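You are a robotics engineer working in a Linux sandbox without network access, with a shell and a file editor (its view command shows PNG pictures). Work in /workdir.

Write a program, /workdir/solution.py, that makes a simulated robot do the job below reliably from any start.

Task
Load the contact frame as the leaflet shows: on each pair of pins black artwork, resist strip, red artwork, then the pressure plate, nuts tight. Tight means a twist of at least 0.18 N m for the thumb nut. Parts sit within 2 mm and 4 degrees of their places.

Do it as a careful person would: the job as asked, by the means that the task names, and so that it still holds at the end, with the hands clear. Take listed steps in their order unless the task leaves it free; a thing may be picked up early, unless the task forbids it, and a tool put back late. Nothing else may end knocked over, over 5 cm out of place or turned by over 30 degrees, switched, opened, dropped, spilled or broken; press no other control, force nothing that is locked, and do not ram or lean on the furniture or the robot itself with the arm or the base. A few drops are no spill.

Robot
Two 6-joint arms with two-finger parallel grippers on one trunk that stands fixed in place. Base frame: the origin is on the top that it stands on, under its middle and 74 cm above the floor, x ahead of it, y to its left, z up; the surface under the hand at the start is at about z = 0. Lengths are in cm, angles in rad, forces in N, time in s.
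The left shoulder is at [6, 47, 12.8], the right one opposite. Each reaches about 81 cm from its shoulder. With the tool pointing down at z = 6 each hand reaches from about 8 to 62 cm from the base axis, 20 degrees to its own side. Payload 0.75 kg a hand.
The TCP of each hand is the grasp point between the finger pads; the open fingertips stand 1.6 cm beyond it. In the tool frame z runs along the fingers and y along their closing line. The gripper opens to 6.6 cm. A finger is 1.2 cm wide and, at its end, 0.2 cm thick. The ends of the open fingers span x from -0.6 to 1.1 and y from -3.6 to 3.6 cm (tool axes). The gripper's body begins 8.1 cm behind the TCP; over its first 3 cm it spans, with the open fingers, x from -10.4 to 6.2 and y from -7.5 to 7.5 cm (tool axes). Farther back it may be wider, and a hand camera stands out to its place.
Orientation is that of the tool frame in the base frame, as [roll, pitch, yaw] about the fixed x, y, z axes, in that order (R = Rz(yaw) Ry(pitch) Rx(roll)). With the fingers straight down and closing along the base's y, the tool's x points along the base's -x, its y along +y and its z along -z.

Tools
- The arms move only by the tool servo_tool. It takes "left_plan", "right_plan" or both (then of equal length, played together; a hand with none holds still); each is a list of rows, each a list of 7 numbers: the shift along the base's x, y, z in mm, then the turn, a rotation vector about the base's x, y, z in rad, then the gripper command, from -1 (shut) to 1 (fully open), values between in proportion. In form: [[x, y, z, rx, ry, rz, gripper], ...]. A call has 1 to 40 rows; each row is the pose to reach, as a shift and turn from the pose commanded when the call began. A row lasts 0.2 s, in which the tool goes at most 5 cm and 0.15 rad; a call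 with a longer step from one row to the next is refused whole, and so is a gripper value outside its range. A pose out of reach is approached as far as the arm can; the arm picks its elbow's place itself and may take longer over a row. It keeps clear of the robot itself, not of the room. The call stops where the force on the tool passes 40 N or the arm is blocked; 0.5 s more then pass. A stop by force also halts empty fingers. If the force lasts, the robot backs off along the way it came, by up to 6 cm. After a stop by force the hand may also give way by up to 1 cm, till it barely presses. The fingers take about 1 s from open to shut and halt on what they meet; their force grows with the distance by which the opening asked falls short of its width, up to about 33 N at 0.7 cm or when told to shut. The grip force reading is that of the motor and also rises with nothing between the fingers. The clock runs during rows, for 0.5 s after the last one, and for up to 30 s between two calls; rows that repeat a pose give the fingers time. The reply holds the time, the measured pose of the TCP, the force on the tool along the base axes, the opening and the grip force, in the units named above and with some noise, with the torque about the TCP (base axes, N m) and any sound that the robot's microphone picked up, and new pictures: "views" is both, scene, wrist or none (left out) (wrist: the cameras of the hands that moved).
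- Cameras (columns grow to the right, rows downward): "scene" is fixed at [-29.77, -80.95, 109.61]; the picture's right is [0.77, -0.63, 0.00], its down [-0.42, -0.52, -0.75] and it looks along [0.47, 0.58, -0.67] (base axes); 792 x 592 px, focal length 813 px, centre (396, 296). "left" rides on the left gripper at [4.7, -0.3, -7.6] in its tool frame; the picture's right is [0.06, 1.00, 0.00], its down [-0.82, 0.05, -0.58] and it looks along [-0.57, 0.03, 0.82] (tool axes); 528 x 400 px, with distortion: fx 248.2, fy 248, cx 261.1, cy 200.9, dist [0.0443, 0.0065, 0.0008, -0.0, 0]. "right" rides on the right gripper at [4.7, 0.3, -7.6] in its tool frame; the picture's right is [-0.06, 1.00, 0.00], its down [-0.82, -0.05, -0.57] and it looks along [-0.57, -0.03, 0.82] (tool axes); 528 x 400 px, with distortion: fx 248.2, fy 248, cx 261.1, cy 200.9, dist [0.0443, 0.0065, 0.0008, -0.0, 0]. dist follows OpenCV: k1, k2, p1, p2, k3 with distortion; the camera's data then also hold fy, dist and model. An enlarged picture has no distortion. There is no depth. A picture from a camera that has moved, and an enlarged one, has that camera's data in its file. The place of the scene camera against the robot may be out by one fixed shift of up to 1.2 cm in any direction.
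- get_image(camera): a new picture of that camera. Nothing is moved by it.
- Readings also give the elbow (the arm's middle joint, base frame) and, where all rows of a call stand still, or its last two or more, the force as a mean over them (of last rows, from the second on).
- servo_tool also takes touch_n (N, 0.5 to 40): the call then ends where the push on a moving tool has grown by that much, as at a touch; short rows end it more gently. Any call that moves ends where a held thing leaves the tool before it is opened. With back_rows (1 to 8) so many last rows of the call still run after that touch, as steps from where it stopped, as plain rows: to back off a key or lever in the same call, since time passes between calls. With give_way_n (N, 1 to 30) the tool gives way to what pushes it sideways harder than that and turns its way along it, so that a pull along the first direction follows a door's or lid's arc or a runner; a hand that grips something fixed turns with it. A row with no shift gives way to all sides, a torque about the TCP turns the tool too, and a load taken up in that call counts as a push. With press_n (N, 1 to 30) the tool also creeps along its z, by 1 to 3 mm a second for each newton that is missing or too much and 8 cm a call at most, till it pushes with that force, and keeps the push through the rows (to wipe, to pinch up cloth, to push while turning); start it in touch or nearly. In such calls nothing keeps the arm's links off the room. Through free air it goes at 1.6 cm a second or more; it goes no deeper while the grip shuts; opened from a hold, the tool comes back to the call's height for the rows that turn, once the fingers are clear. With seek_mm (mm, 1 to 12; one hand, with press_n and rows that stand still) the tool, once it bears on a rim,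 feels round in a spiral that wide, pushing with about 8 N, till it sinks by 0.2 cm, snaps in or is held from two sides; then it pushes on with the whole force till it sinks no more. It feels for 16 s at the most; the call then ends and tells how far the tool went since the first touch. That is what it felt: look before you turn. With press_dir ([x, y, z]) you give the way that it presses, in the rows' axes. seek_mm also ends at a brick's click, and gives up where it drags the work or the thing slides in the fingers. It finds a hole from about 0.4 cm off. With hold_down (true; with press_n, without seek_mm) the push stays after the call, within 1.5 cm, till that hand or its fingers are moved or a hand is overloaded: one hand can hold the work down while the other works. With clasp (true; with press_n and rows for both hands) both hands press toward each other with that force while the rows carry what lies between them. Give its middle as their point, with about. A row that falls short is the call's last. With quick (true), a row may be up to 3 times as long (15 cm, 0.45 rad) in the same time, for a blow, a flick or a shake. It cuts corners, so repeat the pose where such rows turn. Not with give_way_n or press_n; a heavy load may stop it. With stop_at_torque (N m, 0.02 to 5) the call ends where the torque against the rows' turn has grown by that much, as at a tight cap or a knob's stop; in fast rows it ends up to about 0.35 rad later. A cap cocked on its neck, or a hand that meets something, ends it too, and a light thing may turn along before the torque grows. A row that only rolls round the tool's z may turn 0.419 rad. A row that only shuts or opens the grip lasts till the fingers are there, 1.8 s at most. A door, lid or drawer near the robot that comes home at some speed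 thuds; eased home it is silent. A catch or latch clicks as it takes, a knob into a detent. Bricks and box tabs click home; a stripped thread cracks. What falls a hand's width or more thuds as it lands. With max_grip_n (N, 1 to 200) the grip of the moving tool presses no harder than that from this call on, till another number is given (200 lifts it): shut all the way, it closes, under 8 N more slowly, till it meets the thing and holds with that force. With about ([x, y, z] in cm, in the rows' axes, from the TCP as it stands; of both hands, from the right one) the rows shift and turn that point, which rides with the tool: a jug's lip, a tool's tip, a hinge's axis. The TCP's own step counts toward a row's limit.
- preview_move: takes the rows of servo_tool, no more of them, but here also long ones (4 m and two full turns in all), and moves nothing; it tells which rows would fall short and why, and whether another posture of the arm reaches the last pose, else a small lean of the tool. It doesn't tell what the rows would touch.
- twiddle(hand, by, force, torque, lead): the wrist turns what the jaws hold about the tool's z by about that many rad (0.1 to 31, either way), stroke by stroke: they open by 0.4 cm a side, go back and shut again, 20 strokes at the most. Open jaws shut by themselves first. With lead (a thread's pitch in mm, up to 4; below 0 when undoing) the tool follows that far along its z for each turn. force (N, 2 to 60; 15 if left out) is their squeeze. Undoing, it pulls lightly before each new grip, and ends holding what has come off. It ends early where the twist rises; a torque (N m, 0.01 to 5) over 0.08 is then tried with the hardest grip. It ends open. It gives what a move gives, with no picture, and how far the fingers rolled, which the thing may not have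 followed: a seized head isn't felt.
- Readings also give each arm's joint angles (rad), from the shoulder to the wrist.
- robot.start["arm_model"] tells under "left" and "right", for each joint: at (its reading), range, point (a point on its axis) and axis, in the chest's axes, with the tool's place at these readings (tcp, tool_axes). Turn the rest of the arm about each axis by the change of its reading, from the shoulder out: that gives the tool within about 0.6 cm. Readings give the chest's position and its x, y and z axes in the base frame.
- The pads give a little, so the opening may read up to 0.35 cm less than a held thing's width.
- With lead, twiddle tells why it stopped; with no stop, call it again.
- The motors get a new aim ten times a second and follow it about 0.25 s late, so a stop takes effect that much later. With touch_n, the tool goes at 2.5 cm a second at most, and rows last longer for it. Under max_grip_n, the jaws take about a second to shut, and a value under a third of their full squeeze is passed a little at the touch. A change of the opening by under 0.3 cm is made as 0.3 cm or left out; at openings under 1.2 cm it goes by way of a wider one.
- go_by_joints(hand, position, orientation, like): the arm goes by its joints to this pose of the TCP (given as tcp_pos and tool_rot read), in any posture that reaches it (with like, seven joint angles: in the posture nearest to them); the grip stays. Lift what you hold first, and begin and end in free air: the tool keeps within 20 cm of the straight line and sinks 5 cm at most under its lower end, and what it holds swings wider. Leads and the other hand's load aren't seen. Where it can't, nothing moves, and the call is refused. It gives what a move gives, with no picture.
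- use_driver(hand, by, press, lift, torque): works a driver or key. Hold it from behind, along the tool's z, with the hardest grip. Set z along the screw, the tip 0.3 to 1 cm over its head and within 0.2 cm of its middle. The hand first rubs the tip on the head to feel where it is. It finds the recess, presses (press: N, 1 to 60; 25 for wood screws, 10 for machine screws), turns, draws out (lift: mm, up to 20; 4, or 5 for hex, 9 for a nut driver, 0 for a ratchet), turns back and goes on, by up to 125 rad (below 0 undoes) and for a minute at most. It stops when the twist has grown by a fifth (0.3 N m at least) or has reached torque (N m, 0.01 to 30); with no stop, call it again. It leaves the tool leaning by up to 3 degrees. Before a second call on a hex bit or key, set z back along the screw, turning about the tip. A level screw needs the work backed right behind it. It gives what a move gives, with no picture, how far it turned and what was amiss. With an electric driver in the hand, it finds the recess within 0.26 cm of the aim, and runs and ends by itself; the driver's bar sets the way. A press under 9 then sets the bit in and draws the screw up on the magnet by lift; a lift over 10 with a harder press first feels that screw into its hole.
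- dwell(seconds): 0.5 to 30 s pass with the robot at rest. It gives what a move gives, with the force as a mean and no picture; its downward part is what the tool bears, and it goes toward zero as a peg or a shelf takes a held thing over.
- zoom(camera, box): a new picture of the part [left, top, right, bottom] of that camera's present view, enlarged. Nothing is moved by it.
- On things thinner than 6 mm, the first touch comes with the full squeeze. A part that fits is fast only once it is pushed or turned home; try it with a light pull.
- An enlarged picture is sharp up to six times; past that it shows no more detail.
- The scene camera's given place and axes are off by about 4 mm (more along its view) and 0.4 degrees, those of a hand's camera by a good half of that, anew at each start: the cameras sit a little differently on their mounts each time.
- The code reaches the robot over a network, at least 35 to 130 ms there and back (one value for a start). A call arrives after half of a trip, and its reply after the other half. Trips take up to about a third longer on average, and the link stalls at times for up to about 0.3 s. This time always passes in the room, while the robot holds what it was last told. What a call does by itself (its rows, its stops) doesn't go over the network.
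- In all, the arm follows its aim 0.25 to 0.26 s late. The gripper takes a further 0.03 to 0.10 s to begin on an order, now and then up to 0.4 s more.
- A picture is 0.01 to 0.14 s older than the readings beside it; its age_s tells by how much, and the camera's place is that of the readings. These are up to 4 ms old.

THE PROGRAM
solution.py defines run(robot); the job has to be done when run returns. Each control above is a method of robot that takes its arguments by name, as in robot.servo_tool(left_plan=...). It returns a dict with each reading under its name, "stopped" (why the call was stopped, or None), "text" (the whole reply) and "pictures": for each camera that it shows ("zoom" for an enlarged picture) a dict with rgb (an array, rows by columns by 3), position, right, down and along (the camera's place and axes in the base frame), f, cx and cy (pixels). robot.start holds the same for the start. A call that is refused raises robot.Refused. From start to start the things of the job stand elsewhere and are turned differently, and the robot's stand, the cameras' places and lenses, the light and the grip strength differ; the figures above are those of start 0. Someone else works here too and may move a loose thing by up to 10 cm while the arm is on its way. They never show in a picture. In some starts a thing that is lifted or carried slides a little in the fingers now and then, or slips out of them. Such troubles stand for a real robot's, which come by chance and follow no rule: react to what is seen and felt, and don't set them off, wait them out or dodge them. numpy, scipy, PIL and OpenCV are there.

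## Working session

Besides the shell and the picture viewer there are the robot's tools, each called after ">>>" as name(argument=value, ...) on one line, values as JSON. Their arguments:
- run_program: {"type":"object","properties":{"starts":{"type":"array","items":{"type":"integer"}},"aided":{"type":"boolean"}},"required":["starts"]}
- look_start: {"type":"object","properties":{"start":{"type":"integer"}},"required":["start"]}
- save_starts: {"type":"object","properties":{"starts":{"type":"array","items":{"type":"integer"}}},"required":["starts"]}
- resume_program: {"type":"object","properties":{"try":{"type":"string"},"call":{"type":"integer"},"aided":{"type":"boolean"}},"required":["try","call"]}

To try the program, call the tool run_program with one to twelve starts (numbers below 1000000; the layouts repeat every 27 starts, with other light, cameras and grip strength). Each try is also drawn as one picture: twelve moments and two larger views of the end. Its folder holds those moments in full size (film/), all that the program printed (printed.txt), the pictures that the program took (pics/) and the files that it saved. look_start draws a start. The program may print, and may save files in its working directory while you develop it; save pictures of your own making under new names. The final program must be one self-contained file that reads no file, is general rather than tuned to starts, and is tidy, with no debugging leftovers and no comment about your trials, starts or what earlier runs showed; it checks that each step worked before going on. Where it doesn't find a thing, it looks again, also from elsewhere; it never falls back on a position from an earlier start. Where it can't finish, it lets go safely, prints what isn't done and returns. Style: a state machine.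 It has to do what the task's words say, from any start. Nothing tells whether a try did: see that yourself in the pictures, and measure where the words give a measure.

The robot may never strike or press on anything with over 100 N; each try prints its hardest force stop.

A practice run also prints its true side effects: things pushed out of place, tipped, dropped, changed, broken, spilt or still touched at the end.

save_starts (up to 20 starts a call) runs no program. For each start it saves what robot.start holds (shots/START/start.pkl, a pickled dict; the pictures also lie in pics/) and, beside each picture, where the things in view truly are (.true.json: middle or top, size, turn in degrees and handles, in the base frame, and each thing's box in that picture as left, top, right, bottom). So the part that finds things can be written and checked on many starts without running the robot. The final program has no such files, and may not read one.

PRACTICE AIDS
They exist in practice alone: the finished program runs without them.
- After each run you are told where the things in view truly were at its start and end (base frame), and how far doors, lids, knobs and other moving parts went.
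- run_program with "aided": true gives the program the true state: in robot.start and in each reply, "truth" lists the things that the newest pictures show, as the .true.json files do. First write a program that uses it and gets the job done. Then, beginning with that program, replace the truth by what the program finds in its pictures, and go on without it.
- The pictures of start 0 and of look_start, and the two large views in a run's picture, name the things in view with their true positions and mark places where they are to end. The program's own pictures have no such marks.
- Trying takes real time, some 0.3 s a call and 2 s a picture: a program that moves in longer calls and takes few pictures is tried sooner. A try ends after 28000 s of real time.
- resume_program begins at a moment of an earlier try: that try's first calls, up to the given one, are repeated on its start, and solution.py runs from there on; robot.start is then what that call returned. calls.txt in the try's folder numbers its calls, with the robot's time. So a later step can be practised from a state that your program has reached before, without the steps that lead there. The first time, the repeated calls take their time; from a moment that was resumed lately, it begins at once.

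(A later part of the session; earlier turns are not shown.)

```bash
cd /workdir; d=$(ls -d runs/* | tail -1); ls $d $d/pics; cat $d/printed.txt | cut -c1-900
```

```text
runs/005_start0:
calls.txt
film
film.png
log.pkl
pics
printed.txt
solution.py

runs/005_start0/pics:
000_left.json
000_left.png
000_right.json
000_right.png
000_scene.json
000_scene.png
001_left.json
001_left.png
002_zoom.json
002_zoom.png
003_zoom.json
003_zoom.png
004_left.json
004_left.png
005_zoom.json
005_zoom.png
006_left.json
006_left.png
 t 2.0 cmd [31. 19. 22.] err [-0.12  0.24 -0.1 ] [0.61 0.17 0.03] F [-7.7, 8.7, -5.1] None
t: 2.0
left_tcp_pos: [30.88, 19.24, 21.9]
left_tool_rot: [3.131, -0.003, -3.141]
left_wrist_force: [-7.7, 8.7, -5.1]
left_wrist_torque: [0.18, 0.26, -0.01]
left_opening: 6.6
left_grasp_force: 0.1
left_joint angles: [0.843, 0.051, 0.0, 1.539, -0.005, 1.562, 0.841]
left_elbow: [11.0, 41.4, 42.5]
right_tcp_pos: [39.59, -47.0, 20.44]
right_tool_rot: [-3.14, -0.01, 3.14]
right_wrist_force: [-2.1, -0.1, -1.2]
right_wrist_torque: [-0.05, -0.29, -0.01]
right_opening: 6.6
right_grasp_force: 0.0
right_joint angles: [0.002, -0.066, 0.0, 1.728, -0.002, 1.492, 0.002]
right_elbow: [9.91, -47.01, 43.1]
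left joints allow a turn about the tool's z of: [3.84, -2.094]
chest position: [-0.0, -0.0, 12.78]
chest axes: [[1.0, 0.0, 0.0], [0.0, 1.0, 0.0], [0.0, 0.0, 1.0]]
{'stopped': None, 'text': '1.03 times; it has an f, cx and cy of its own', '1.03 times; it has an f, cx and cy of its own': '', 'pictures': {'zoom': {'position': array([26.18, 18.95, 29.51]), 'right': array([-0.0593,  0.9982,  0.0107]), 'down': array([0.8177, 0.0424, 0.5741]), 'along': array([ 0.5726,  0.0429, -0.8187]), 'f': 254.7, 'cx': 261.8, 'cy': 200.7, 'age_s': 0.039}}}
{'stopped': None, 'text': '2.02 times; it has an f, cx and cy of its own', '2.02 times; it has an f, cx and cy of its own': '', 'pictures': {'zoom': {'position': array([26.19, 18.94, 29.51]), 'right': array([-0.0597,  0.9981,  0.0103]), 'down': array([0.8174, 0.0429, 0.5746]), 'along': array([ 0.5731,  0.0428, -0.8183]), 'f': 502.6, 'cx': 258.2, 'cy': 396.8, 'age_s': 0.022}}}
 t 3.3 cmd [31. 19. 14.] err [ 0.08 -0.15  0.41] [-0.03 -1.32  0.22] F [1.6, -2.2, 3.2] None
 t 4.5 cmd [31. 19. 10.] err [-0.1   0.03 -0.83] [ 1.3   1.03 -0.1 ] F [8.2, -8.9, 0.0] None
wall 3.123126268386841
dwell 6.0 [30.9  19.06  9.13] [3.119, -0.014, 3.138]
dwell 7.6 [30.88 19.08  9.13] [3.119, -0.012, 3.138]
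dwell 9.1 [30.88 19.09  9.14] [3.119, -0.012, 3.138]
ax0 t 9.8 cmd [31.1 19.  10. ] err [-0.22  0.1  -0.85] [ 1.3   0.69 -0.21] F [5.1, -5.6, -0.3] None
ax0 t 10.6 cmd [31.2 19.  10. ] err [-0.32  0.11 -0.85] [ 1.24  0.69 -0.21] F [4.5, -6.9, -0.9] None
ax0 t 11.3 cmd [31.3 19.  10. ] err [-0.39  0.13 -0.84] [ 1.24  0.69 -0.1 ] F [1.9, -3.1, -1.9] None
ax0 t 12.1 cmd [31.4 19.  10. ] err [-0.36  0.25 -0.83] [ 1.24  0.69 -0.1 ] F [-0.5, -1.5, -3.1] None
ax0 t 12.8 cmd [31.5 19.  10. ] err [-0.42  0.27 -0.81] [ 1.24  0.69 -0.1 ] F [-1.3, 0.0, -3.8] None
ax0 t 13.5 cmd [31.6 19.  10. ] err [-0.44  0.28 -0.77] [ 1.12  0.57 -0.1 ] F [-4.0, 4.2, -5.1] None
ax0 t 14.3 cmd [31.7 19.  10. ] err [-0.43  0.27 -0.7 ] [ 1.01  0.51 -0.1 ] F [-4.0, 4.7, -4.6] None
ax0 t 15.0 cmd [31.8 19.  10. ] err [-0.43  0.23 -0.63] [ 0.89  0.4  -0.09] F [-5.1, 4.5, -5.0] None
ax0 t 15.7 cmd [31.7 19.  10. ] err [-0.32  0.23 -0.61] [ 0.89  0.4  -0.09] F [-2.0, 2.6, -4.0] None
ax0 t 16.5 cmd [31.6 19.  10. ] err [-0.21  0.22 -0.59] [ 0.89  0.4  -0.09] F [1.5, -1.4, -2.0] None
ax0 t 17.2 cmd [31.5 19.  10. ] err [-0.11  0.22 -0.58] [ 0.89  0.4  -0.09] F [1.2, 0.3, -1.3] None
ax0 t 17.9 cmd [31.4 19.  10. ] err [-0.02  0.21 -0.58] [ 0.89  0.4  -0.09] F [2.9, -3.4, 0.1] None
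ax0 t 18.7 cmd [31.3 19.  10. ] err [-0.01  0.16 -0.58] [ 0.89  0.4  -0.21] F [5.6, -5.4, -0.6] None
ax0 t 19.4 cmd [31.2 19.  10. ] err [ 0.08  0.17 -0.59] [ 0.89  0.4  -0.21] F [5.5, -5.2, -0.3] None
ax0 t 20.2 cmd [31.1 19.  10. ] err [ 0.04  0.1  -0.64] [ 1.01  0.4  -0.21] F [8.6, -8.3, 0.5] None
ax0 t 20.9 cmd [31. 19. 10.] err [-0.02  0.12 -0.71] [ 1.07  0.57 -0.21] F [7.2, -9.0, 1.2] None
ax0 t 21.6 cmd [30.9 19.  10. ] err [-0.06  0.19 -0.83] [ 1.3   0.69 -0.21] F [8.9, -9.1, 0.4] None
ax0 t 22.4 cmd [30.8 19.  10. ] err [-0.05  0.16 -0.84] [ 1.3   0.69 -0.21] F [7.5, -6.4, 0.4] None
ax0 t 23.1 cmd [30.7 19.  10. ] err [-0.07  0.11 -0.9 ] [ 1.3   0.69 -0.21] F [9.4, -8.7, -0.3] None
ax0 t 23.9 cmd [30.6 19.  10. ] err [ 0.01  0.11 -0.9 ] [ 1.3   0.69 -0.21] F [8.0, -8.5, 0.0] None
ax0 t 24.6 cmd [30.7 19.  10. ] err [-0.1   0.12 -0.9 ] [ 1.3   0.69 -0.21] F [7.8, -9.1, -0.7] None
ax0 t 25.3 cmd [30.8 19.  10. ] err [-0.21  0.12 -0.9 ] [ 1.3   0.69 -0.21] F [8.1, -8.1, -0.9] None
ax0 t 26.1 cmd [30.9 19.  10. ] err [-0.3   0.14 -0.9 ] [ 1.3   0.69 -0.21] F [4.8, -5.5, -2.6] None
ax0 t 26.8 cmd [31. 19. 10.] err [-0.37  0.16 -0.89] [ 1.3   0.69 -0.21] F [2.0, -4.4, -3.1] None
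ax1 t 27.5 cmd [31.  19.1 10. ] err [-0.26  0.12 -0.87] [ 1.29  0.69 -0.1 ] F [3.7, -5.7, -3.0] None
ax1 t 28.3 cmd [31.  19.2 10. ] err [-0.17  0.1  -0.87] [ 1.29  0.69 -0.1 ] F [7.6, -11.1, -0.7] None
ax1 t 29.0 cmd [31.  19.3 10. ] err [-0.16  0.03 -0.88] [ 1.29  0.69 -0.1 ] F [7.4, -8.8, -0.1] None
ax1 t 29.8 cmd [31.  19.4 10. ] err [-0.17  0.07 -0.91] [ 1.29  0.69 -0.1 ] F [7.7, -10.4, 1.4] None
ax1 t 30.5 cmd [31.  19.5 10. ] err [-0.2   0.01 -0.83] [ 1.24  0.63 -0.1 ] F [8.4, -9.7, 0.1] None
ax1 t 31.2 cmd [31.  19.6 10. ] err [-0.18  0.04 -0.83] [ 1.29  0.69 -0.1 ] F [8.2, -9.5, 0.0] None
ax1 t 32.0 cmd [31.  19.7 10. ] err [-0.19 -0.04 -0.84] [ 1.29  0.69 -0.1 ] F [8.3, -9.1, -0.5] None
ax1 t 32.7 cmd [31.  19.8 10. ] err [-0.15  0.   -0.87] [ 1.29  0.69 -0.1 ] F [7.7, -10.0, 0.1] None
ax1 t 33.4 cmd [31.  19.7 10. ] err [-0.15  0.12 -0.87] [ 1.29  0.69 -0.1 ] F [8.2, -9.7, -0.2] None
ax1 t 34.2 cmd [31.  19.6 10. ] err [-0.16  0.22 -0.87] [ 1.29  0.69 -0.1 ] F [4.1, -5.2, -1.1] None
ax1 t 34.9 cmd [31.  19.5 10. ] err [-0.16  0.32 -0.86] [ 1.18  0.69 -0.1 ] F [4.3, -3.1, -2.7] None
ax1 t 35.6 cmd [31.  19.4 10. ] err [-0.19  0.38 -0.84] [ 1.18  0.63 -0.21] F [0.5, 0.5, -5.3] None
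ax1 t 36.4 cmd [31.  19.3 10. ] err [-0.25  0.4  -0.83] [ 1.18  0.63 -0.21] F [0.9, -0.4, -4.7] None
ax1 t 37.1 cmd [31.  19.2 10. ] err [-0.26  0.46 -0.81] [ 1.18  0.63 -0.21] F [-2.1, 3.2, -4.0] None
ax1 t 37.9 cmd [31.  19.1 10. ] err [-0.26  0.51 -0.76] [ 1.12  0.51 -0.21] F [-1.8, 3.8, -5.0] None
ax1 t 38.6 cmd [31. 19. 10.] err [-0.27  0.53 -0.71] [ 1.12  0.51 -0.21] F [-3.9, 4.0, -4.2] None
ax1 t 39.3 cmd [31.  18.9 10. ] err [-0.27  0.52 -0.64] [ 1.01  0.4  -0.21] F [-4.2, 5.2, -4.3] None
ax1 t 40.1 cmd [31.  18.8 10. ] err [-0.18  0.46 -0.5 ] [ 0.66  0.17 -0.21] F [-5.6, 6.3, -4.3] None
ax1 t 40.8 cmd [31.  18.7 10. ] err [-0.32  0.45 -0.46] [ 0.66  0.17 -0.21] F [-5.1, 6.7, -3.5] None
ax1 t 41.5 cmd [31.  18.6 10. ] err [-0.27  0.4  -0.32] [ 0.61 -0.   -0.21] F [-5.5, 7.8, -3.6] None
ax1 t 42.3 cmd [31.  18.7 10. ] err [-0.26  0.28 -0.3 ] [ 0.61 -0.   -0.21] F [-5.5, 5.6, -2.5] None
ax1 t 43.0 cmd [31.  18.8 10. ] err [-0.25  0.17 -0.29] [ 0.49 -0.   -0.21] F [-2.2, 1.8, -1.7] None
ax1 t 43.8 cmd [31.  18.9 10. ] err [-0.25  0.08 -0.29] [ 0.49 -0.   -0.21] F [0.7, -1.9, -0.5] None
ax1 t 44.5 cmd [31. 19. 10.] err [-0.24 -0.02 -0.29] [ 0.61 -0.   -0.21] F [0.0, -1.1, -1.1] None
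ax2 t 45.2 cmd [31.  19.  10.1] err [-0.24  0.   -0.39] [ 0.61 -0.   -0.21] F [-0.4, -0.4, -1.0] None
ax2 t 46.0 cmd [31.  19.  10.2] err [-0.27  0.05 -0.48] [ 0.72  0.11 -0.21] F [-0.7, -0.4, -3.4] None
ax2 t 46.7 cmd [31.  19.  10.3] err [-0.27  0.05 -0.57] [ 0.72  0.11 -0.21] F [-1.4, 0.2, -1.9] None
ax2 t 47.5 cmd [31.  19.  10.4] err [-0.34  0.15 -0.66] [ 0.89  0.28 -0.21] F [-1.5, 1.1, -3.6] None
ax2 t 48.2 cmd [31.  19.  10.5] err [-0.32  0.2  -0.74] [ 1.01  0.4  -0.09] F [-1.7, 0.9, -4.0] None
ax2 t 48.9 cmd [31.  19.  10.6] err [-0.28  0.27 -0.8 ] [ 1.12  0.51 -0.1 ] F [-2.7, 2.5, -4.3] None
ax2 t 49.7 cmd [31.  19.  10.7] err [-0.31  0.3  -0.88] [ 1.18  0.63 -0.1 ] F [-3.2, 2.3, -5.2] None
ax2 t 50.4 cmd [31.  19.  10.8] err [-0.38  0.34 -0.96] [ 1.35  0.69 -0.1 ] F [-2.6, 1.8, -6.3] None
ax2 t 51.1 cmd [31.  19.  10.7] err [-0.35  0.32 -0.81] [ 1.35  0.63 -0.1 ] F [-2.3, 1.9, -5.3] None
ax2 t 51.9 cmd [31.  19.  10.6] err [-0.33  0.29 -0.7 ] [ 1.18  0.57 -0.1 ] F [-2.6, 1.1, -3.8] None
ax2 t 52.6 cmd [31.  19.  10.5] err [-0.31  0.28 -0.58] [ 1.18  0.57 -0.1 ] F [-1.1, 1.9, -2.7] None
ax2 t 53.4 cmd [31.  19.  10.4] err [-0.24  0.21 -0.47] [ 1.01  0.4  -0.09] F [0.3, -0.7, -0.8] None
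ax2 t 54.1 cmd [31.  19.  10.3] err [-0.21  0.17 -0.37] [ 0.89  0.29 -0.09] F [-0.6, -0.4, -0.1] None
ax2 t 54.8 cmd [31.  19.  10.2] err [-0.17  0.14 -0.26] [ 0.78  0.23 -0.09] F [2.0, -3.0, 0.7] None
ax2 t 55.6 cmd [31.  19.  10.1] err [-0.13  0.09 -0.17] [ 0.55  0.11 -0.09] F [3.5, -4.7, 2.0] None
ax2 t 56.3 cmd [31. 19. 10.] err [-0.11  0.06 -0.08] [ 0.49 -0.   -0.09] F [2.4, -3.3, 2.7] None
ax2 t 57.0 cmd [31.  19.   9.9] err [-0.06  0.06 -0.03] [ 0.38 -0.11 -0.09] F [3.8, -4.5, 2.8] None
ax2 t 57.8 cmd [31.  19.   9.8] err [-0.05  0.05  0.05] [ 0.38 -0.23 -0.09] F [2.5, -3.3, 4.2] None
ax2 t 58.5 cmd [31.  19.   9.7] err [-0.11  0.08  0.01] [ 0.38 -0.11 -0.09] F [4.1, -5.0, 2.8] None
ax2 t 59.2 cmd [31.  19.   9.6] err [-0.08  0.04  0.07] [ 0.32 -0.29 -0.09] F [3.4, -3.4, 3.7] None
ax2 t 60.0 cmd [31.  19.   9.7] err [-0.09  0.06 -0.04] [ 0.32 -0.23 -0.09] F [1.0, -2.3, 2.9] None
ax2 t 60.7 cmd [31.  19.   9.8] err [-0.1   0.07 -0.14] [ 0.32 -0.23 -0.09] F [-0.2, 0.9, 0.0] None
ax2 t 61.5 cmd [31.  19.   9.9] err [-0.14  0.11 -0.24] [ 0.38 -0.06 -0.21] F [0.2, 0.3, -0.3] None
ax2 t 62.2 cmd [31. 19. 10.] err [-0.15  0.13 -0.36] [ 0.38 -0.06 -0.21] F [0.2, 0.3, -2.8] None
wall 20.09102988243103
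```

```bash
cd /workdir; python3 - <<'EOF'
import cv2, numpy as np
P='runs/005_start0/pics/'
n=['001_left','002_zoom','003_zoom','004_left','005_zoom','006_left']
I=[cv2.imread(P+k+'.png') for k in n]
print([i.shape for i in I])
cv2.imwrite('v/a.png',np.vstack([np.hstack(I[:3]),np.hstack(I[3:])]))
EOF
```

```text
[(400, 528, 3), (399, 528, 3), (399, 528, 3), (400, 528, 3), (399, 528, 3), (400, 528, 3)]Traceback (most recent call last):
  File "<stdin>", line 6, in <module>
    return _nx.concatenate(arrs, 1, dtype=dtype, casting=casting)
           ~~~~~~~~~~~~~~~^^^^^^^^^^^^^^^^^^^^^^^^^^^^^^^^^^^^^^^
ValueError: all the input array dimensions except for the concatenation axis must match exactly, but along dimension 0, the array at index 0 has size 400 and the array at index 1 has size 399
```

View /workdir/v/a.png

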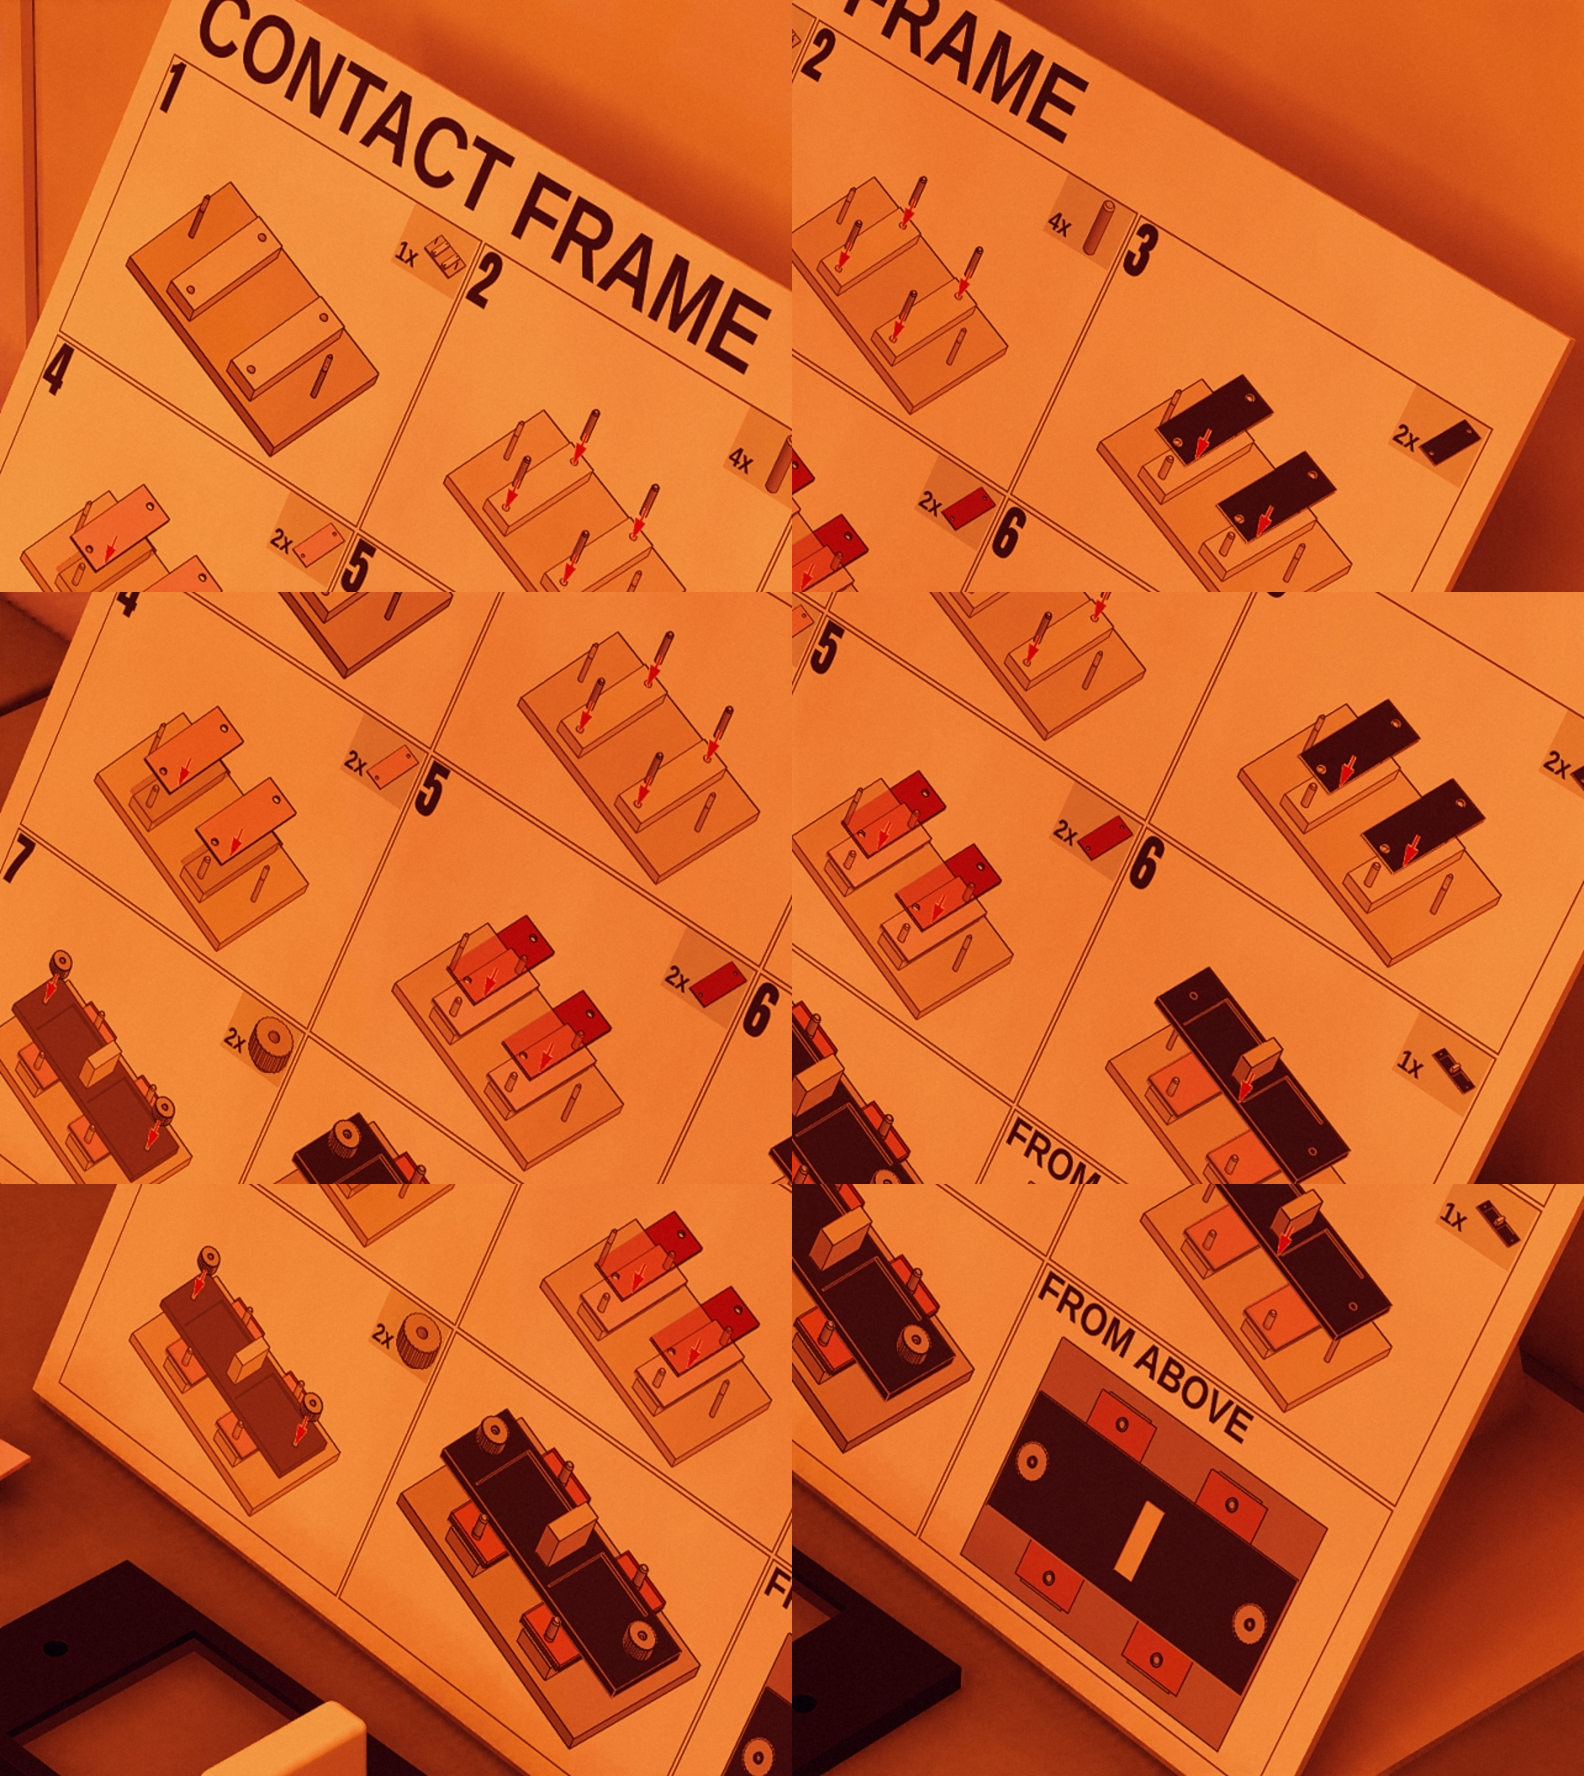

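```bash
cd /workdir; cat > dv.py <<'EOF'
import cv2, numpy as np, json, glob, pickle, os
def mont(ims, cols=3, out='v/a.png', scale=1.0, labels=None):
    ims=[cv2.imread(i) if isinstance(i,str) else i for i in ims]
    ims=[cv2.cvtColor(i,cv2.COLOR_GRAY2BGR) if i.ndim==2 else i for i in ims]
    if scale!=1: ims=[cv2.resize(i,None,fx=scale,fy=scale,interpolation=cv2.INTER_AREA if scale<1 else cv2.INTER_CUBIC) for i in ims]
    h=max(i.shape[0] for i in ims); w=max(i.shape[1] for i in ims)
    cols=min(cols,len(ims)); rows=(len(ims)+cols-1)//cols
    M=np.zeros((rows*h,cols*w,3),np.uint8)
    for k,i in enumerate(ims):
        y,x=k//cols*h,k%cols*w
        M[y:y+i.shape[0],x:x+i.shape[1]]=i
        if labels: cv2.putText(M,str(labels[k]),(x+5,y+18),0,0.55,(255,255,255),1,cv2.LINE_AA)
    cv2.imwrite(out,M)
def last(n=1): return sorted(glob.glob('runs/*'))[-n]
def loadpic(path):
    p=json.load(open(path[:-4]+'.json'))
    for k in ('position','right','down','along','dist'):
        if k in p: p[k]=np.array(p[k],float)
    p['rgb']=cv2.imread(path)[:,:,::-1].copy()
    return p
EOF
python3 -c "
from dv import *
mont(['runs/005_start0/pics/'+k+'.png' for k in ['001_left','002_zoom','003_zoom','004_left','005_zoom','006_left']])"
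```

```text
(no output)
```

View /workdir/v/a.png

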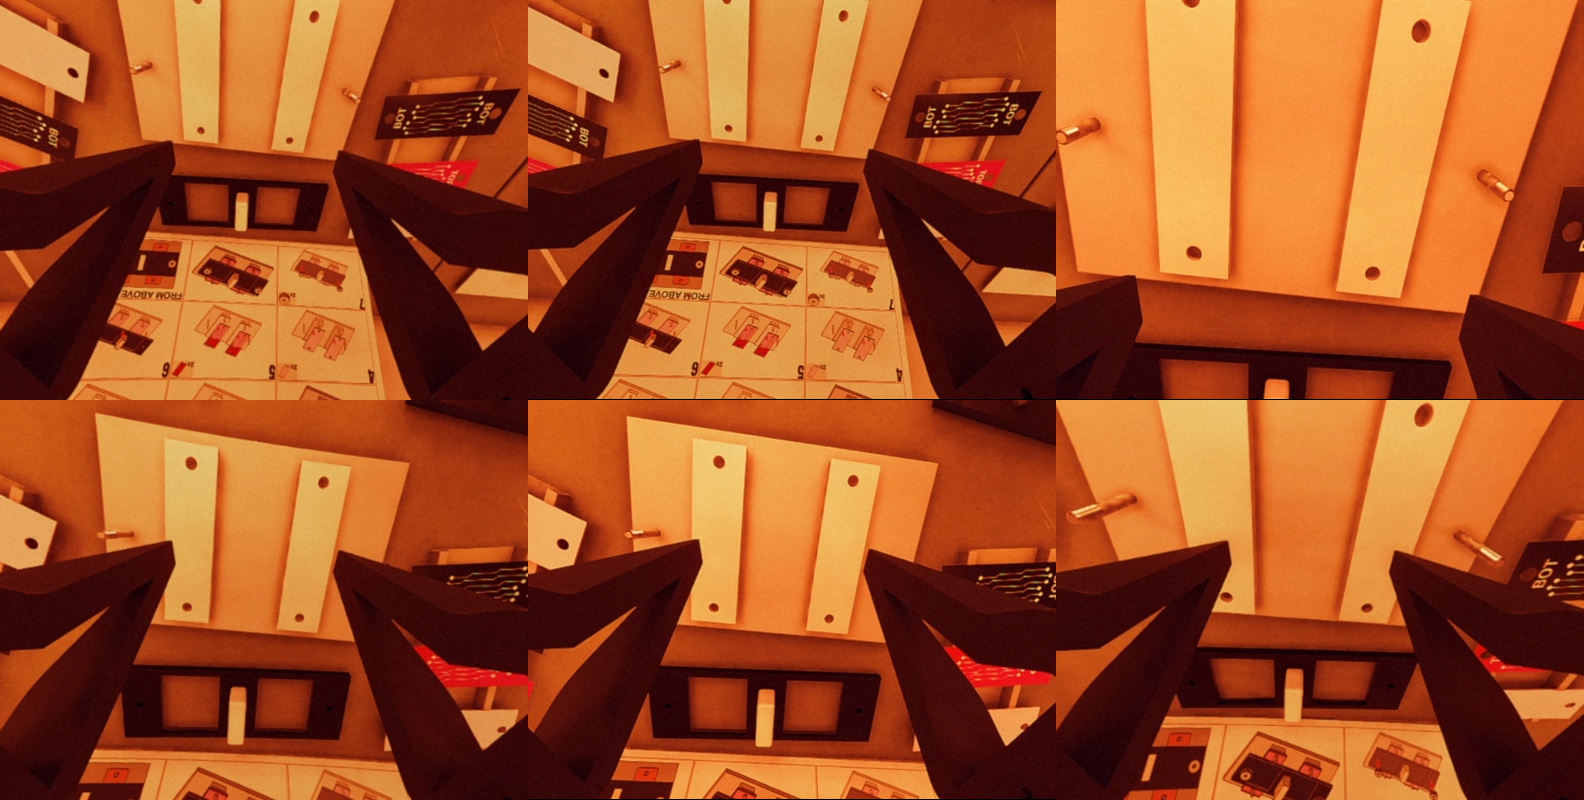

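```bash
cd /workdir; cat > kin.py <<'EOF'
import numpy as np, cv2
from scipy.spatial.transform import Rotation as Rot
def rotv(w): return cv2.Rodrigues(np.asarray(w,float))[0]
def logr(R): return Rot.from_matrix(R).as_rotvec()
def pose(p,R):
    T=np.eye(4); T[:3,:3]=R; T[:3,3]=p; return T
class Chain:
    def __init__(s,start,h):
        m=start['arm_model'][h]; s.idx=[i for i,a in enumerate(m['axis']) if np.linalg.norm(a)>0.5]
        c=np.array(start['chest position'])
        s.q0=np.array(m['at'])[s.idx]; s.pt=np.array(m['point'])[s.idx]+c
        a=np.array(m['axis'])[s.idx]; s.ax=a/np.linalg.norm(a,axis=1)[:,None]; s.rng=np.array(m['range'])[s.idx]
        s.T0=pose(np.array(m['tcp'])+c,Rot.from_matrix(np.array(m['tool_axes']).T).as_matrix())
    def fk(s,q,jac=False):
        T=np.eye(4); A=[];P=[]
        for i in range(6):
            A.append(T[:3,:3]@s.ax[i]); P.append(T[:3,:3]@s.pt[i]+T[:3,3])
            R=rotv(s.ax[i]*(q[i]-s.q0[i])); T=T@pose(s.pt[i]-R@s.pt[i],R)
        T=T@s.T0
        if not jac: return T
        A=np.array(A);P=np.array(P)
        return T,np.vstack([np.cross(A,T[:3,3]-P).T,A.T])
    def ik(s,T,q):
        q=np.array(q,float)
        for i in range(30):
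            F,J=s.fk(q,True); e=np.r_[T[:3,3]-F[:3,3],logr(T[:3,:3]@F[:3,:3].T)]
            if np.abs(e).max()<1e-6: break
            d=np.linalg.solve(J,e); q+=d*min(1,0.3/np.abs(d).max())
        return q
def tool(r,h): return pose(r[h+'_tcp_pos'],Rot.from_euler('xyz',r[h+'_tool_rot']).as_matrix())
EOF
python3 - <<'EOF'
from kin import *
import pickle
np.set_printoptions(suppress=True,linewidth=200,precision=1)
st=pickle.load(open('shots/0/start.pkl','rb')); C=Chain(st,'left')
LOG=pickle.load(open('runs/005_start0/log.pkl','rb'))
c0=None
for tag,p,R,r in LOG[:52]:
    qr=np.array(r['left_joint angles'])[C.idx]
    q=C.ik(tool(r,'left'),qr); c=C.ik(pose(p,R),qr)
    if tag and c0 is None: c0=c
    print(tag,'c',(c-(c0 if c0 is not None else c))*1000,'q-c',(q-c)*1000, np.abs(q-qr).max().round(4))
EOF
```

```text
 c [0. 0. 0. 0. 0. 0.] q-c [ 0.7 -2.   5.9 -4.8  6.   1.3] 0.0014
 c [0. 0. 0. 0. 0. 0.] q-c [  7.6 -10.7  -3.8 -11.5  -6.3  13.6] 0.0013
 c [0. 0. 0. 0. 0. 0.] q-c [ 2.3 25.6 -4.7 -1.7  7.9  1.2] 0.0013
ax0 c [0. 0. 0. 0. 0. 0.] q-c [ 5.9 19.5  4.4 -6.6  1.   4.8] 0.002
ax0 c [-2.   2.  -2.7 -0.   0.7 -2. ] q-c [ 7.3 16.8  8.  -5.9 -0.8  6. ] 0.0016
ax0 c [-3.9  4.  -5.5 -0.   1.5 -3.9] q-c [ 8.3 14.8 10.4 -5.9 -1.1  8.9] 0.0014
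ax0 c [-5.9  6.1 -8.3 -0.   2.2 -5.9] q-c [ 5.6 12.6 13.1 -6.  -1.6  6.3] 0.0017
ax0 c [ -7.9   8.1 -11.1  -0.    3.   -7.9] q-c [ 6.4 10.6 15.  -6.  -1.6  7.1] 0.0024
ax0 c [ -9.8  10.1 -13.8  -0.    3.7  -9.8] q-c [ 6.7  7.7 17.5 -6.2 -4.   7.5] 0.0009
ax0 c [-11.8  12.2 -16.6  -0.    4.5 -11.7] q-c [ 6.3  5.9 17.5 -5.6 -4.3  6.9] 0.0013
ax0 c [-13.7  14.2 -19.5  -0.    5.2 -13.7] q-c [ 7.1  4.1 17.3 -5.8 -5.2  7.7] 0.0011
ax0 c [-11.8  12.2 -16.6  -0.    4.5 -11.7] q-c [ 5.   6.1 13.9 -5.8 -3.7  5.6] 0.0004
ax0 c [ -9.8  10.1 -13.8  -0.    3.7  -9.8] q-c [ 3.   8.3 10.1 -5.8 -2.2  3.7] 0.0013
ax0 c [ -7.9   8.1 -11.1  -0.    3.   -7.9] q-c [ 1.1 10.2  7.1 -5.8 -1.1  1.7] 0.0015
ax0 c [-5.9  6.1 -8.3 -0.   2.2 -5.9] q-c [-0.5 12.2  4.3 -5.8 -0.3  0.1] 0.0015
ax0 c [-3.9  4.  -5.5 -0.   1.5 -3.9] q-c [ 0.2 13.6  2.5 -5.8  0.2 -1.2] 0.0008
ax0 c [-2.   2.  -2.7 -0.   0.7 -2. ] q-c [-1.8 15.3  0.5 -5.8  0.4 -3.1] 0.0003
ax0 c [ 0. -0.  0. -0. -0.  0.] q-c [ 0.9 17.6 -0.8 -7.1  0.9  0.1] 0.0016
ax0 c [ 2.  -2.   2.7  0.  -0.7  2. ] q-c [ 0.9 18.6  0.5 -5.4  1.4 -0.6] 0.0008
ax0 c [ 4.  -4.   5.5  0.  -1.4  4. ] q-c [ 1.1 20.5  2.4 -6.6  2.   0. ] 0.0018
ax0 c [ 6.  -6.   8.2  0.  -2.2  6. ] q-c [ 1.4 21.5  1.4 -6.6  2.   0.3] 0.0019
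ax0 c [ 8.  -8.  10.9  0.  -2.9  8. ] q-c [ 2.7 23.1  1.5 -6.5  0.3  1.6] 0.0024
ax0 c [ 10.  -10.   13.6   0.   -3.6  10. ] q-c [ 1.1 24.7 -0.6 -6.5  0.9 -0.1] 0.0014
ax0 c [ 8.  -8.  10.9  0.  -2.9  8. ] q-c [ 3.1 22.2  2.6 -6.5  0.   2. ] 0.0012
ax0 c [ 6.  -6.   8.2  0.  -2.2  6. ] q-c [ 5.3 20.1  5.6 -6.5 -0.8  4.2] 0.0014
ax0 c [ 4.  -4.   5.5  0.  -1.4  4. ] q-c [ 6.7 17.8  8.7 -6.5 -1.6  5.6] 0.0016
ax0 c [ 2.  -2.   2.7  0.  -0.7  2. ] q-c [ 7.8 15.8 11.  -6.5 -1.9  6.7] 0.0016
ax1 c [ 0.2 -4.3  5.8  0.  -1.5  0.2] q-c [ 6.3 18.6  6.5 -6.6 -0.2  7.2] 0.0012
ax1 c [-1.6 -6.5  8.8 -0.  -2.3 -1.6] q-c [ 4.9 20.8  3.4 -6.6  0.6  5.8] 0.001
ax1 c [-3.4 -8.7 11.9 -0.  -3.1 -3.4] q-c [ 5.9 22.8  1.2 -6.7  0.9  6.9] 0.0018
ax1 c [ -5.2 -11.   14.9  -0.   -3.9  -5.2] q-c [ 5.5 22.1  3.3 -6.7 -0.6  6.5] 0.0011
ax1 c [ -7.  -13.2  17.9  -0.   -4.7  -7. ] q-c [ 7.2 20.9  2.  -6.8  0.5  8.2] 0.0012
ax1 c [ -8.8 -15.4  20.9  -0.   -5.5  -8.8] q-c [ 6.3 21.5  1.3 -6.8  2.   7.3] 0.0026
ax1 c [-10.6 -17.7  23.9  -0.   -6.2 -10.6] q-c [ 7.9 23.2 -0.6 -6.8  2.2  8.9] 0.0021
ax1 c [-12.4 -19.9  26.9  -0.   -7.  -12.4] q-c [ 6.4 23.5  0.1 -6.9  1.2  7.5] 0.0013
ax1 c [-10.6 -17.7  23.9  -0.   -6.2 -10.6] q-c [ 4.2 20.9  3.7 -6.9  0.2  5.3] 0.0013
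ax1 c [ -8.8 -15.4  20.9  -0.   -5.5  -8.8] q-c [ 2.6 18.4  6.9 -6.9 -0.6  3.7] 0.002
ax1 c [ -7.  -13.2  17.9  -0.   -4.7  -7. ] q-c [ 0.1 15.2 11.  -5.5 -2.8  0.6] 0.0016
ax1 c [ -5.2 -11.   14.9  -0.   -3.9  -5.2] q-c [ 0.  12.6 13.8 -6.3 -3.7 -1.1] 0.0018
ax1 c [-3.4 -8.7 11.9 -0.  -3.1 -3.4] q-c [ 0.9 10.8 15.8 -6.2 -3.9 -0.3] 0.0014
ax1 c [-1.6 -6.5  8.8 -0.  -2.3 -1.6] q-c [-0.   8.9 17.6 -6.2 -3.8 -1.2] 0.0019
ax1 c [ 0.2 -4.3  5.8  0.  -1.5  0.2] q-c [-0.5  5.9 19.9 -7.  -5.2 -1.3] 0.0014
ax1 c [ 2.  -2.   2.7  0.  -0.7  2. ] q-c [-0.6  4.5 19.9 -7.  -3.8 -1.5] 0.0015
ax1 c [ 3.8  0.2 -0.3  0.   0.1  3.8] q-c [-0.4  2.1 20.6 -7.1 -4.9 -1.2] 0.0015
ax1 c [ 5.5  2.5 -3.4  0.   0.9  5.5] q-c [-1.6 -1.  19.6 -6.  -7.9 -2.8] 0.0014
ax1 c [ 7.3  4.8 -6.5  0.   1.7  7.3] q-c [ 1.4 -4.1 22.4 -5.9 -7.6  0.1] 0.0018
ax1 c [ 9.   7.  -9.6  0.   2.6  9. ] q-c [ 2.1 -5.5 19.2 -7.6 -5.7  1.5] 0.002
ax1 c [ 7.3  4.8 -6.5  0.   1.7  7.3] q-c [ 4.  -2.8 14.8 -7.6 -4.   3.4] 0.002
ax1 c [ 5.5  2.5 -3.4  0.   0.9  5.5] q-c [ 5.  -1.2 12.2 -6.2 -4.5  3.9] 0.0008
ax1 c [ 3.8  0.2 -0.3  0.   0.1  3.8] q-c [ 6.6  0.8  9.4 -6.2 -3.8  5.5] 0.0014
ax1 c [ 2.  -2.   2.7  0.  -0.7  2. ] q-c [ 8.9  4.2  4.9 -7.6 -1.1  8.3] 0.0022
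ax2 c [ 2.  -3.3  0.9  0.   2.4  2. ] q-c [ 8.5  5.   7.4 -7.6 -4.4  8. ] 0.0021
```

```bash
cd /workdir; python3 - <<'EOF'
from kin import *
import pickle
np.set_printoptions(suppress=True,linewidth=200,precision=1)
st=pickle.load(open('shots/0/start.pkl','rb')); C=Chain(st,'left')
LOG=pickle.load(open('runs/005_start0/log.pkl','rb'))
Q=[];QR=[]
for tag,p,R,r in LOG[3:]:
    qr=np.array(r['left_joint angles'])[C.idx]
    q=C.ik(tool(r,'left'),qr); Q.append(q); QR.append(qr)
Q=np.array(Q);QR=np.array(QR)
for j in range(6):
    g=np.arange(1.0,2.2,0.002); a=[abs(np.exp(2j*np.pi*Q[:,j]*1000/x).mean()) for x in g]
    print(j,g[np.argmax(a)],max(a),'rd',(QR-Q)[:,j].mean()*1000,(QR-Q)[:,j].std()*1000)
print((Q[:,0]-Q[0,0])*1000); print((Q[:,1]-Q[0,1])*1000); print((Q[:,2]-Q[0,2])*1000)
print(np.array([st['arm_model']['left']['at'],st['arm_model']['right']['at']])/(2*np.pi/4096))
EOF
```

```text
0 1.3640000000000003 0.18318252219343556 rd -0.06868781972817978 0.5955090643349407
1 2.080000000000001 0.3065600570823598 rd 0.29949784783545313 0.7982638514788162
2 1.054 0.25474309238865345 rd 0.173516951998915 0.9007836321429837
3 1.12 0.13268371996729622 rd 0.2502882039798347 0.9605573666539093
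4 1.5120000000000005 0.21857154651117822 rd -0.6676472348521497 1.0249103436055989
5 1.2440000000000002 0.28273067062069007 rd -0.41944907716087104 0.9262156504234033
[  0.   -0.5  -1.5  -6.2  -7.3  -9.  -11.3 -12.4 -12.6 -12.7 -12.7 -12.3  -9.6  -9.6  -4.9  -2.9  -0.8   1.5   4.8   5.2   5.2   5.4   4.9   3.9   0.6  -2.6  -3.3  -5.6  -5.6  -8.4  -8.6 -11.9 -12.2
 -12.  -12.7 -11.   -8.4  -7.5  -6.1  -4.5  -2.5  -2.    2.8   5.3   5.4   4.7   4.5   5.    4.7   4.3   4.3   3.8   2.4   0.3  -0.1   1.3   1.4   0.9   0.7   0.6   0.8   0.3  -0.3   0.3  -0.6   0.2
   0.    1.    0.4   0.5  -0.3  -0.4]
[  0.   -0.7  -0.7  -0.9  -0.8  -1.7  -1.5  -1.2  -1.3  -1.1  -1.2  -1.2  -1.9  -2.2  -1.9  -2.9  -3.1  -4.1  -4.5  -4.9  -5.3  -5.5  -5.7  -5.7  -5.2  -5.2  -5.5  -8.4 -11.8 -13.5 -14.  -15.9 -16.3
 -16.5 -17.5 -17.9 -17.5 -17.1 -17.9 -17.  -17.2 -18.  -18.9 -18.  -17.6 -18.2 -18.4 -17.3 -17.8 -17.9 -18.1 -19.3 -18.6 -18.2 -18.4 -19.2 -19.2 -20.1 -19.7 -19.4 -19.6 -19.6 -20.1 -20.2 -20.2 -20.4
 -19.6 -19.2 -19.4 -19.8 -19.8 -20.2]
[ 0.   0.9  0.5  0.5 -0.4 -0.7 -3.6 -6.5 -7.1 -8.1 -8.3 -8.3 -7.3 -6.6 -5.1 -1.1  3.5  5.2  8.   8.6  9.2  9.4  9.8  9.4  7.9  7.9  8.7 13.8 15.6 17.9 18.9 22.6 23.2 23.5 24.5 24.3 23.4 22.1 21.3
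 18.3 15.9 11.8 11.5  5.2  4.   4.4  4.7  3.2  3.9  3.7  3.5  4.9  3.2  1.2  0.9  1.3 -0.5  0.2 -1.  -1.8 -1.6 -2.  -0.9 -0.5  1.4  2.2  6.3  7.2  7.8  8.3  8.4  9.7]
[[ 188.5 -154.7    0.  1110.9   -0.6 1098.2  187.2]
 [   0.8  -43.6    0.  1126.9   -1.4  972.2    1.7]]
```

```bash
cd /workdir; cat > exphead.py <<'EOF'
import numpy as np, pickle, time
from scipy.spatial.transform import Rotation as Rot
LOG=[]
def slim(r):
    d={k:v for k,v in r.items() if k!='pictures'}
    d['pictures']={c:{a:b for a,b in p.items() if a!='rgb'} for c,p in r.get('pictures',{}).items()}
    return d
DOWN=np.diag([-1.,1,-1])
class Arm:
    def __init__(s,robot,h):
        s.robot=robot; s.h=h; s.read(robot.start); s.cp=s.p.copy(); s.cR=s.R.copy(); s.g=1
    def read(s,r):
        s.r=r; s.p=np.array(r[s.h+'_tcp_pos']); s.R=Rot.from_euler('xyz',r[s.h+'_tool_rot']).as_matrix()
    def go(s,p,R=None,hold=0,v=3.0,tag='',**kw):
        p=np.array(p,float); R=s.cR if R is None else R
        d=p-s.cp; w=Rot.from_matrix(R@s.cR.T).as_rotvec()
        n=int(max(1,np.ceil(np.linalg.norm(d)/v),np.ceil(np.linalg.norm(w)/0.14)))
        rows=[list(d*10*min(1,(i+1)/n))+list(w*min(1,(i+1)/n))+[s.g] for i in range(n+hold)]
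        r=s.robot.servo_tool(**{s.h+'_plan':rows},**kw); s.read(r); s.cp=p; s.cR=R
        LOG.append((tag,p,R,slim(r)))
        if r['stopped']: print(tag,r['stopped'])
        return r
def Rz(a): return Rot.from_euler('z',a,degrees=True).as_matrix()
def Ry(a): return Rot.from_euler('y',a,degrees=True).as_matrix()
def Rx(a): return Rot.from_euler('x',a,degrees=True).as_matrix()
EOF
cat exphead.py - > solution.py <<'EOF'
def run(robot):
    L=Arm(robot,'left')
    rng=np.random.default_rng(1)
    L.go([30,25,22],DOWN)
    cam=np.array([4.7,-0.3,-7.6]); al=np.array([-0.42,0.03,0.91])
    n=0; yaws=np.r_[np.linspace(0,-170,12),np.linspace(-170,80,22),np.linspace(80,0,6)]
    for yaw in yaws:
        for k in range(100):
            R=Rz(yaw)@Ry(rng.uniform(-15,35))@Rx(rng.uniform(-15,15))@DOWN
            tgt=np.array([31,19,2])+np.r_[rng.uniform(-3,3,2),0]
            p=tgt-R@(cam+al*rng.uniform(16,30))
            if p[2]>9 and p[0]<36: break
        L.go(p,R,hold=1,views='wrist',tag='cal')
    L.go([27,19,12],Ry(10)@DOWN,views='wrist',tag='cal')
    pickle.dump((slim(robot.start),LOG),open('log.pkl','wb'))
EOF
```

```text
(no output)
```

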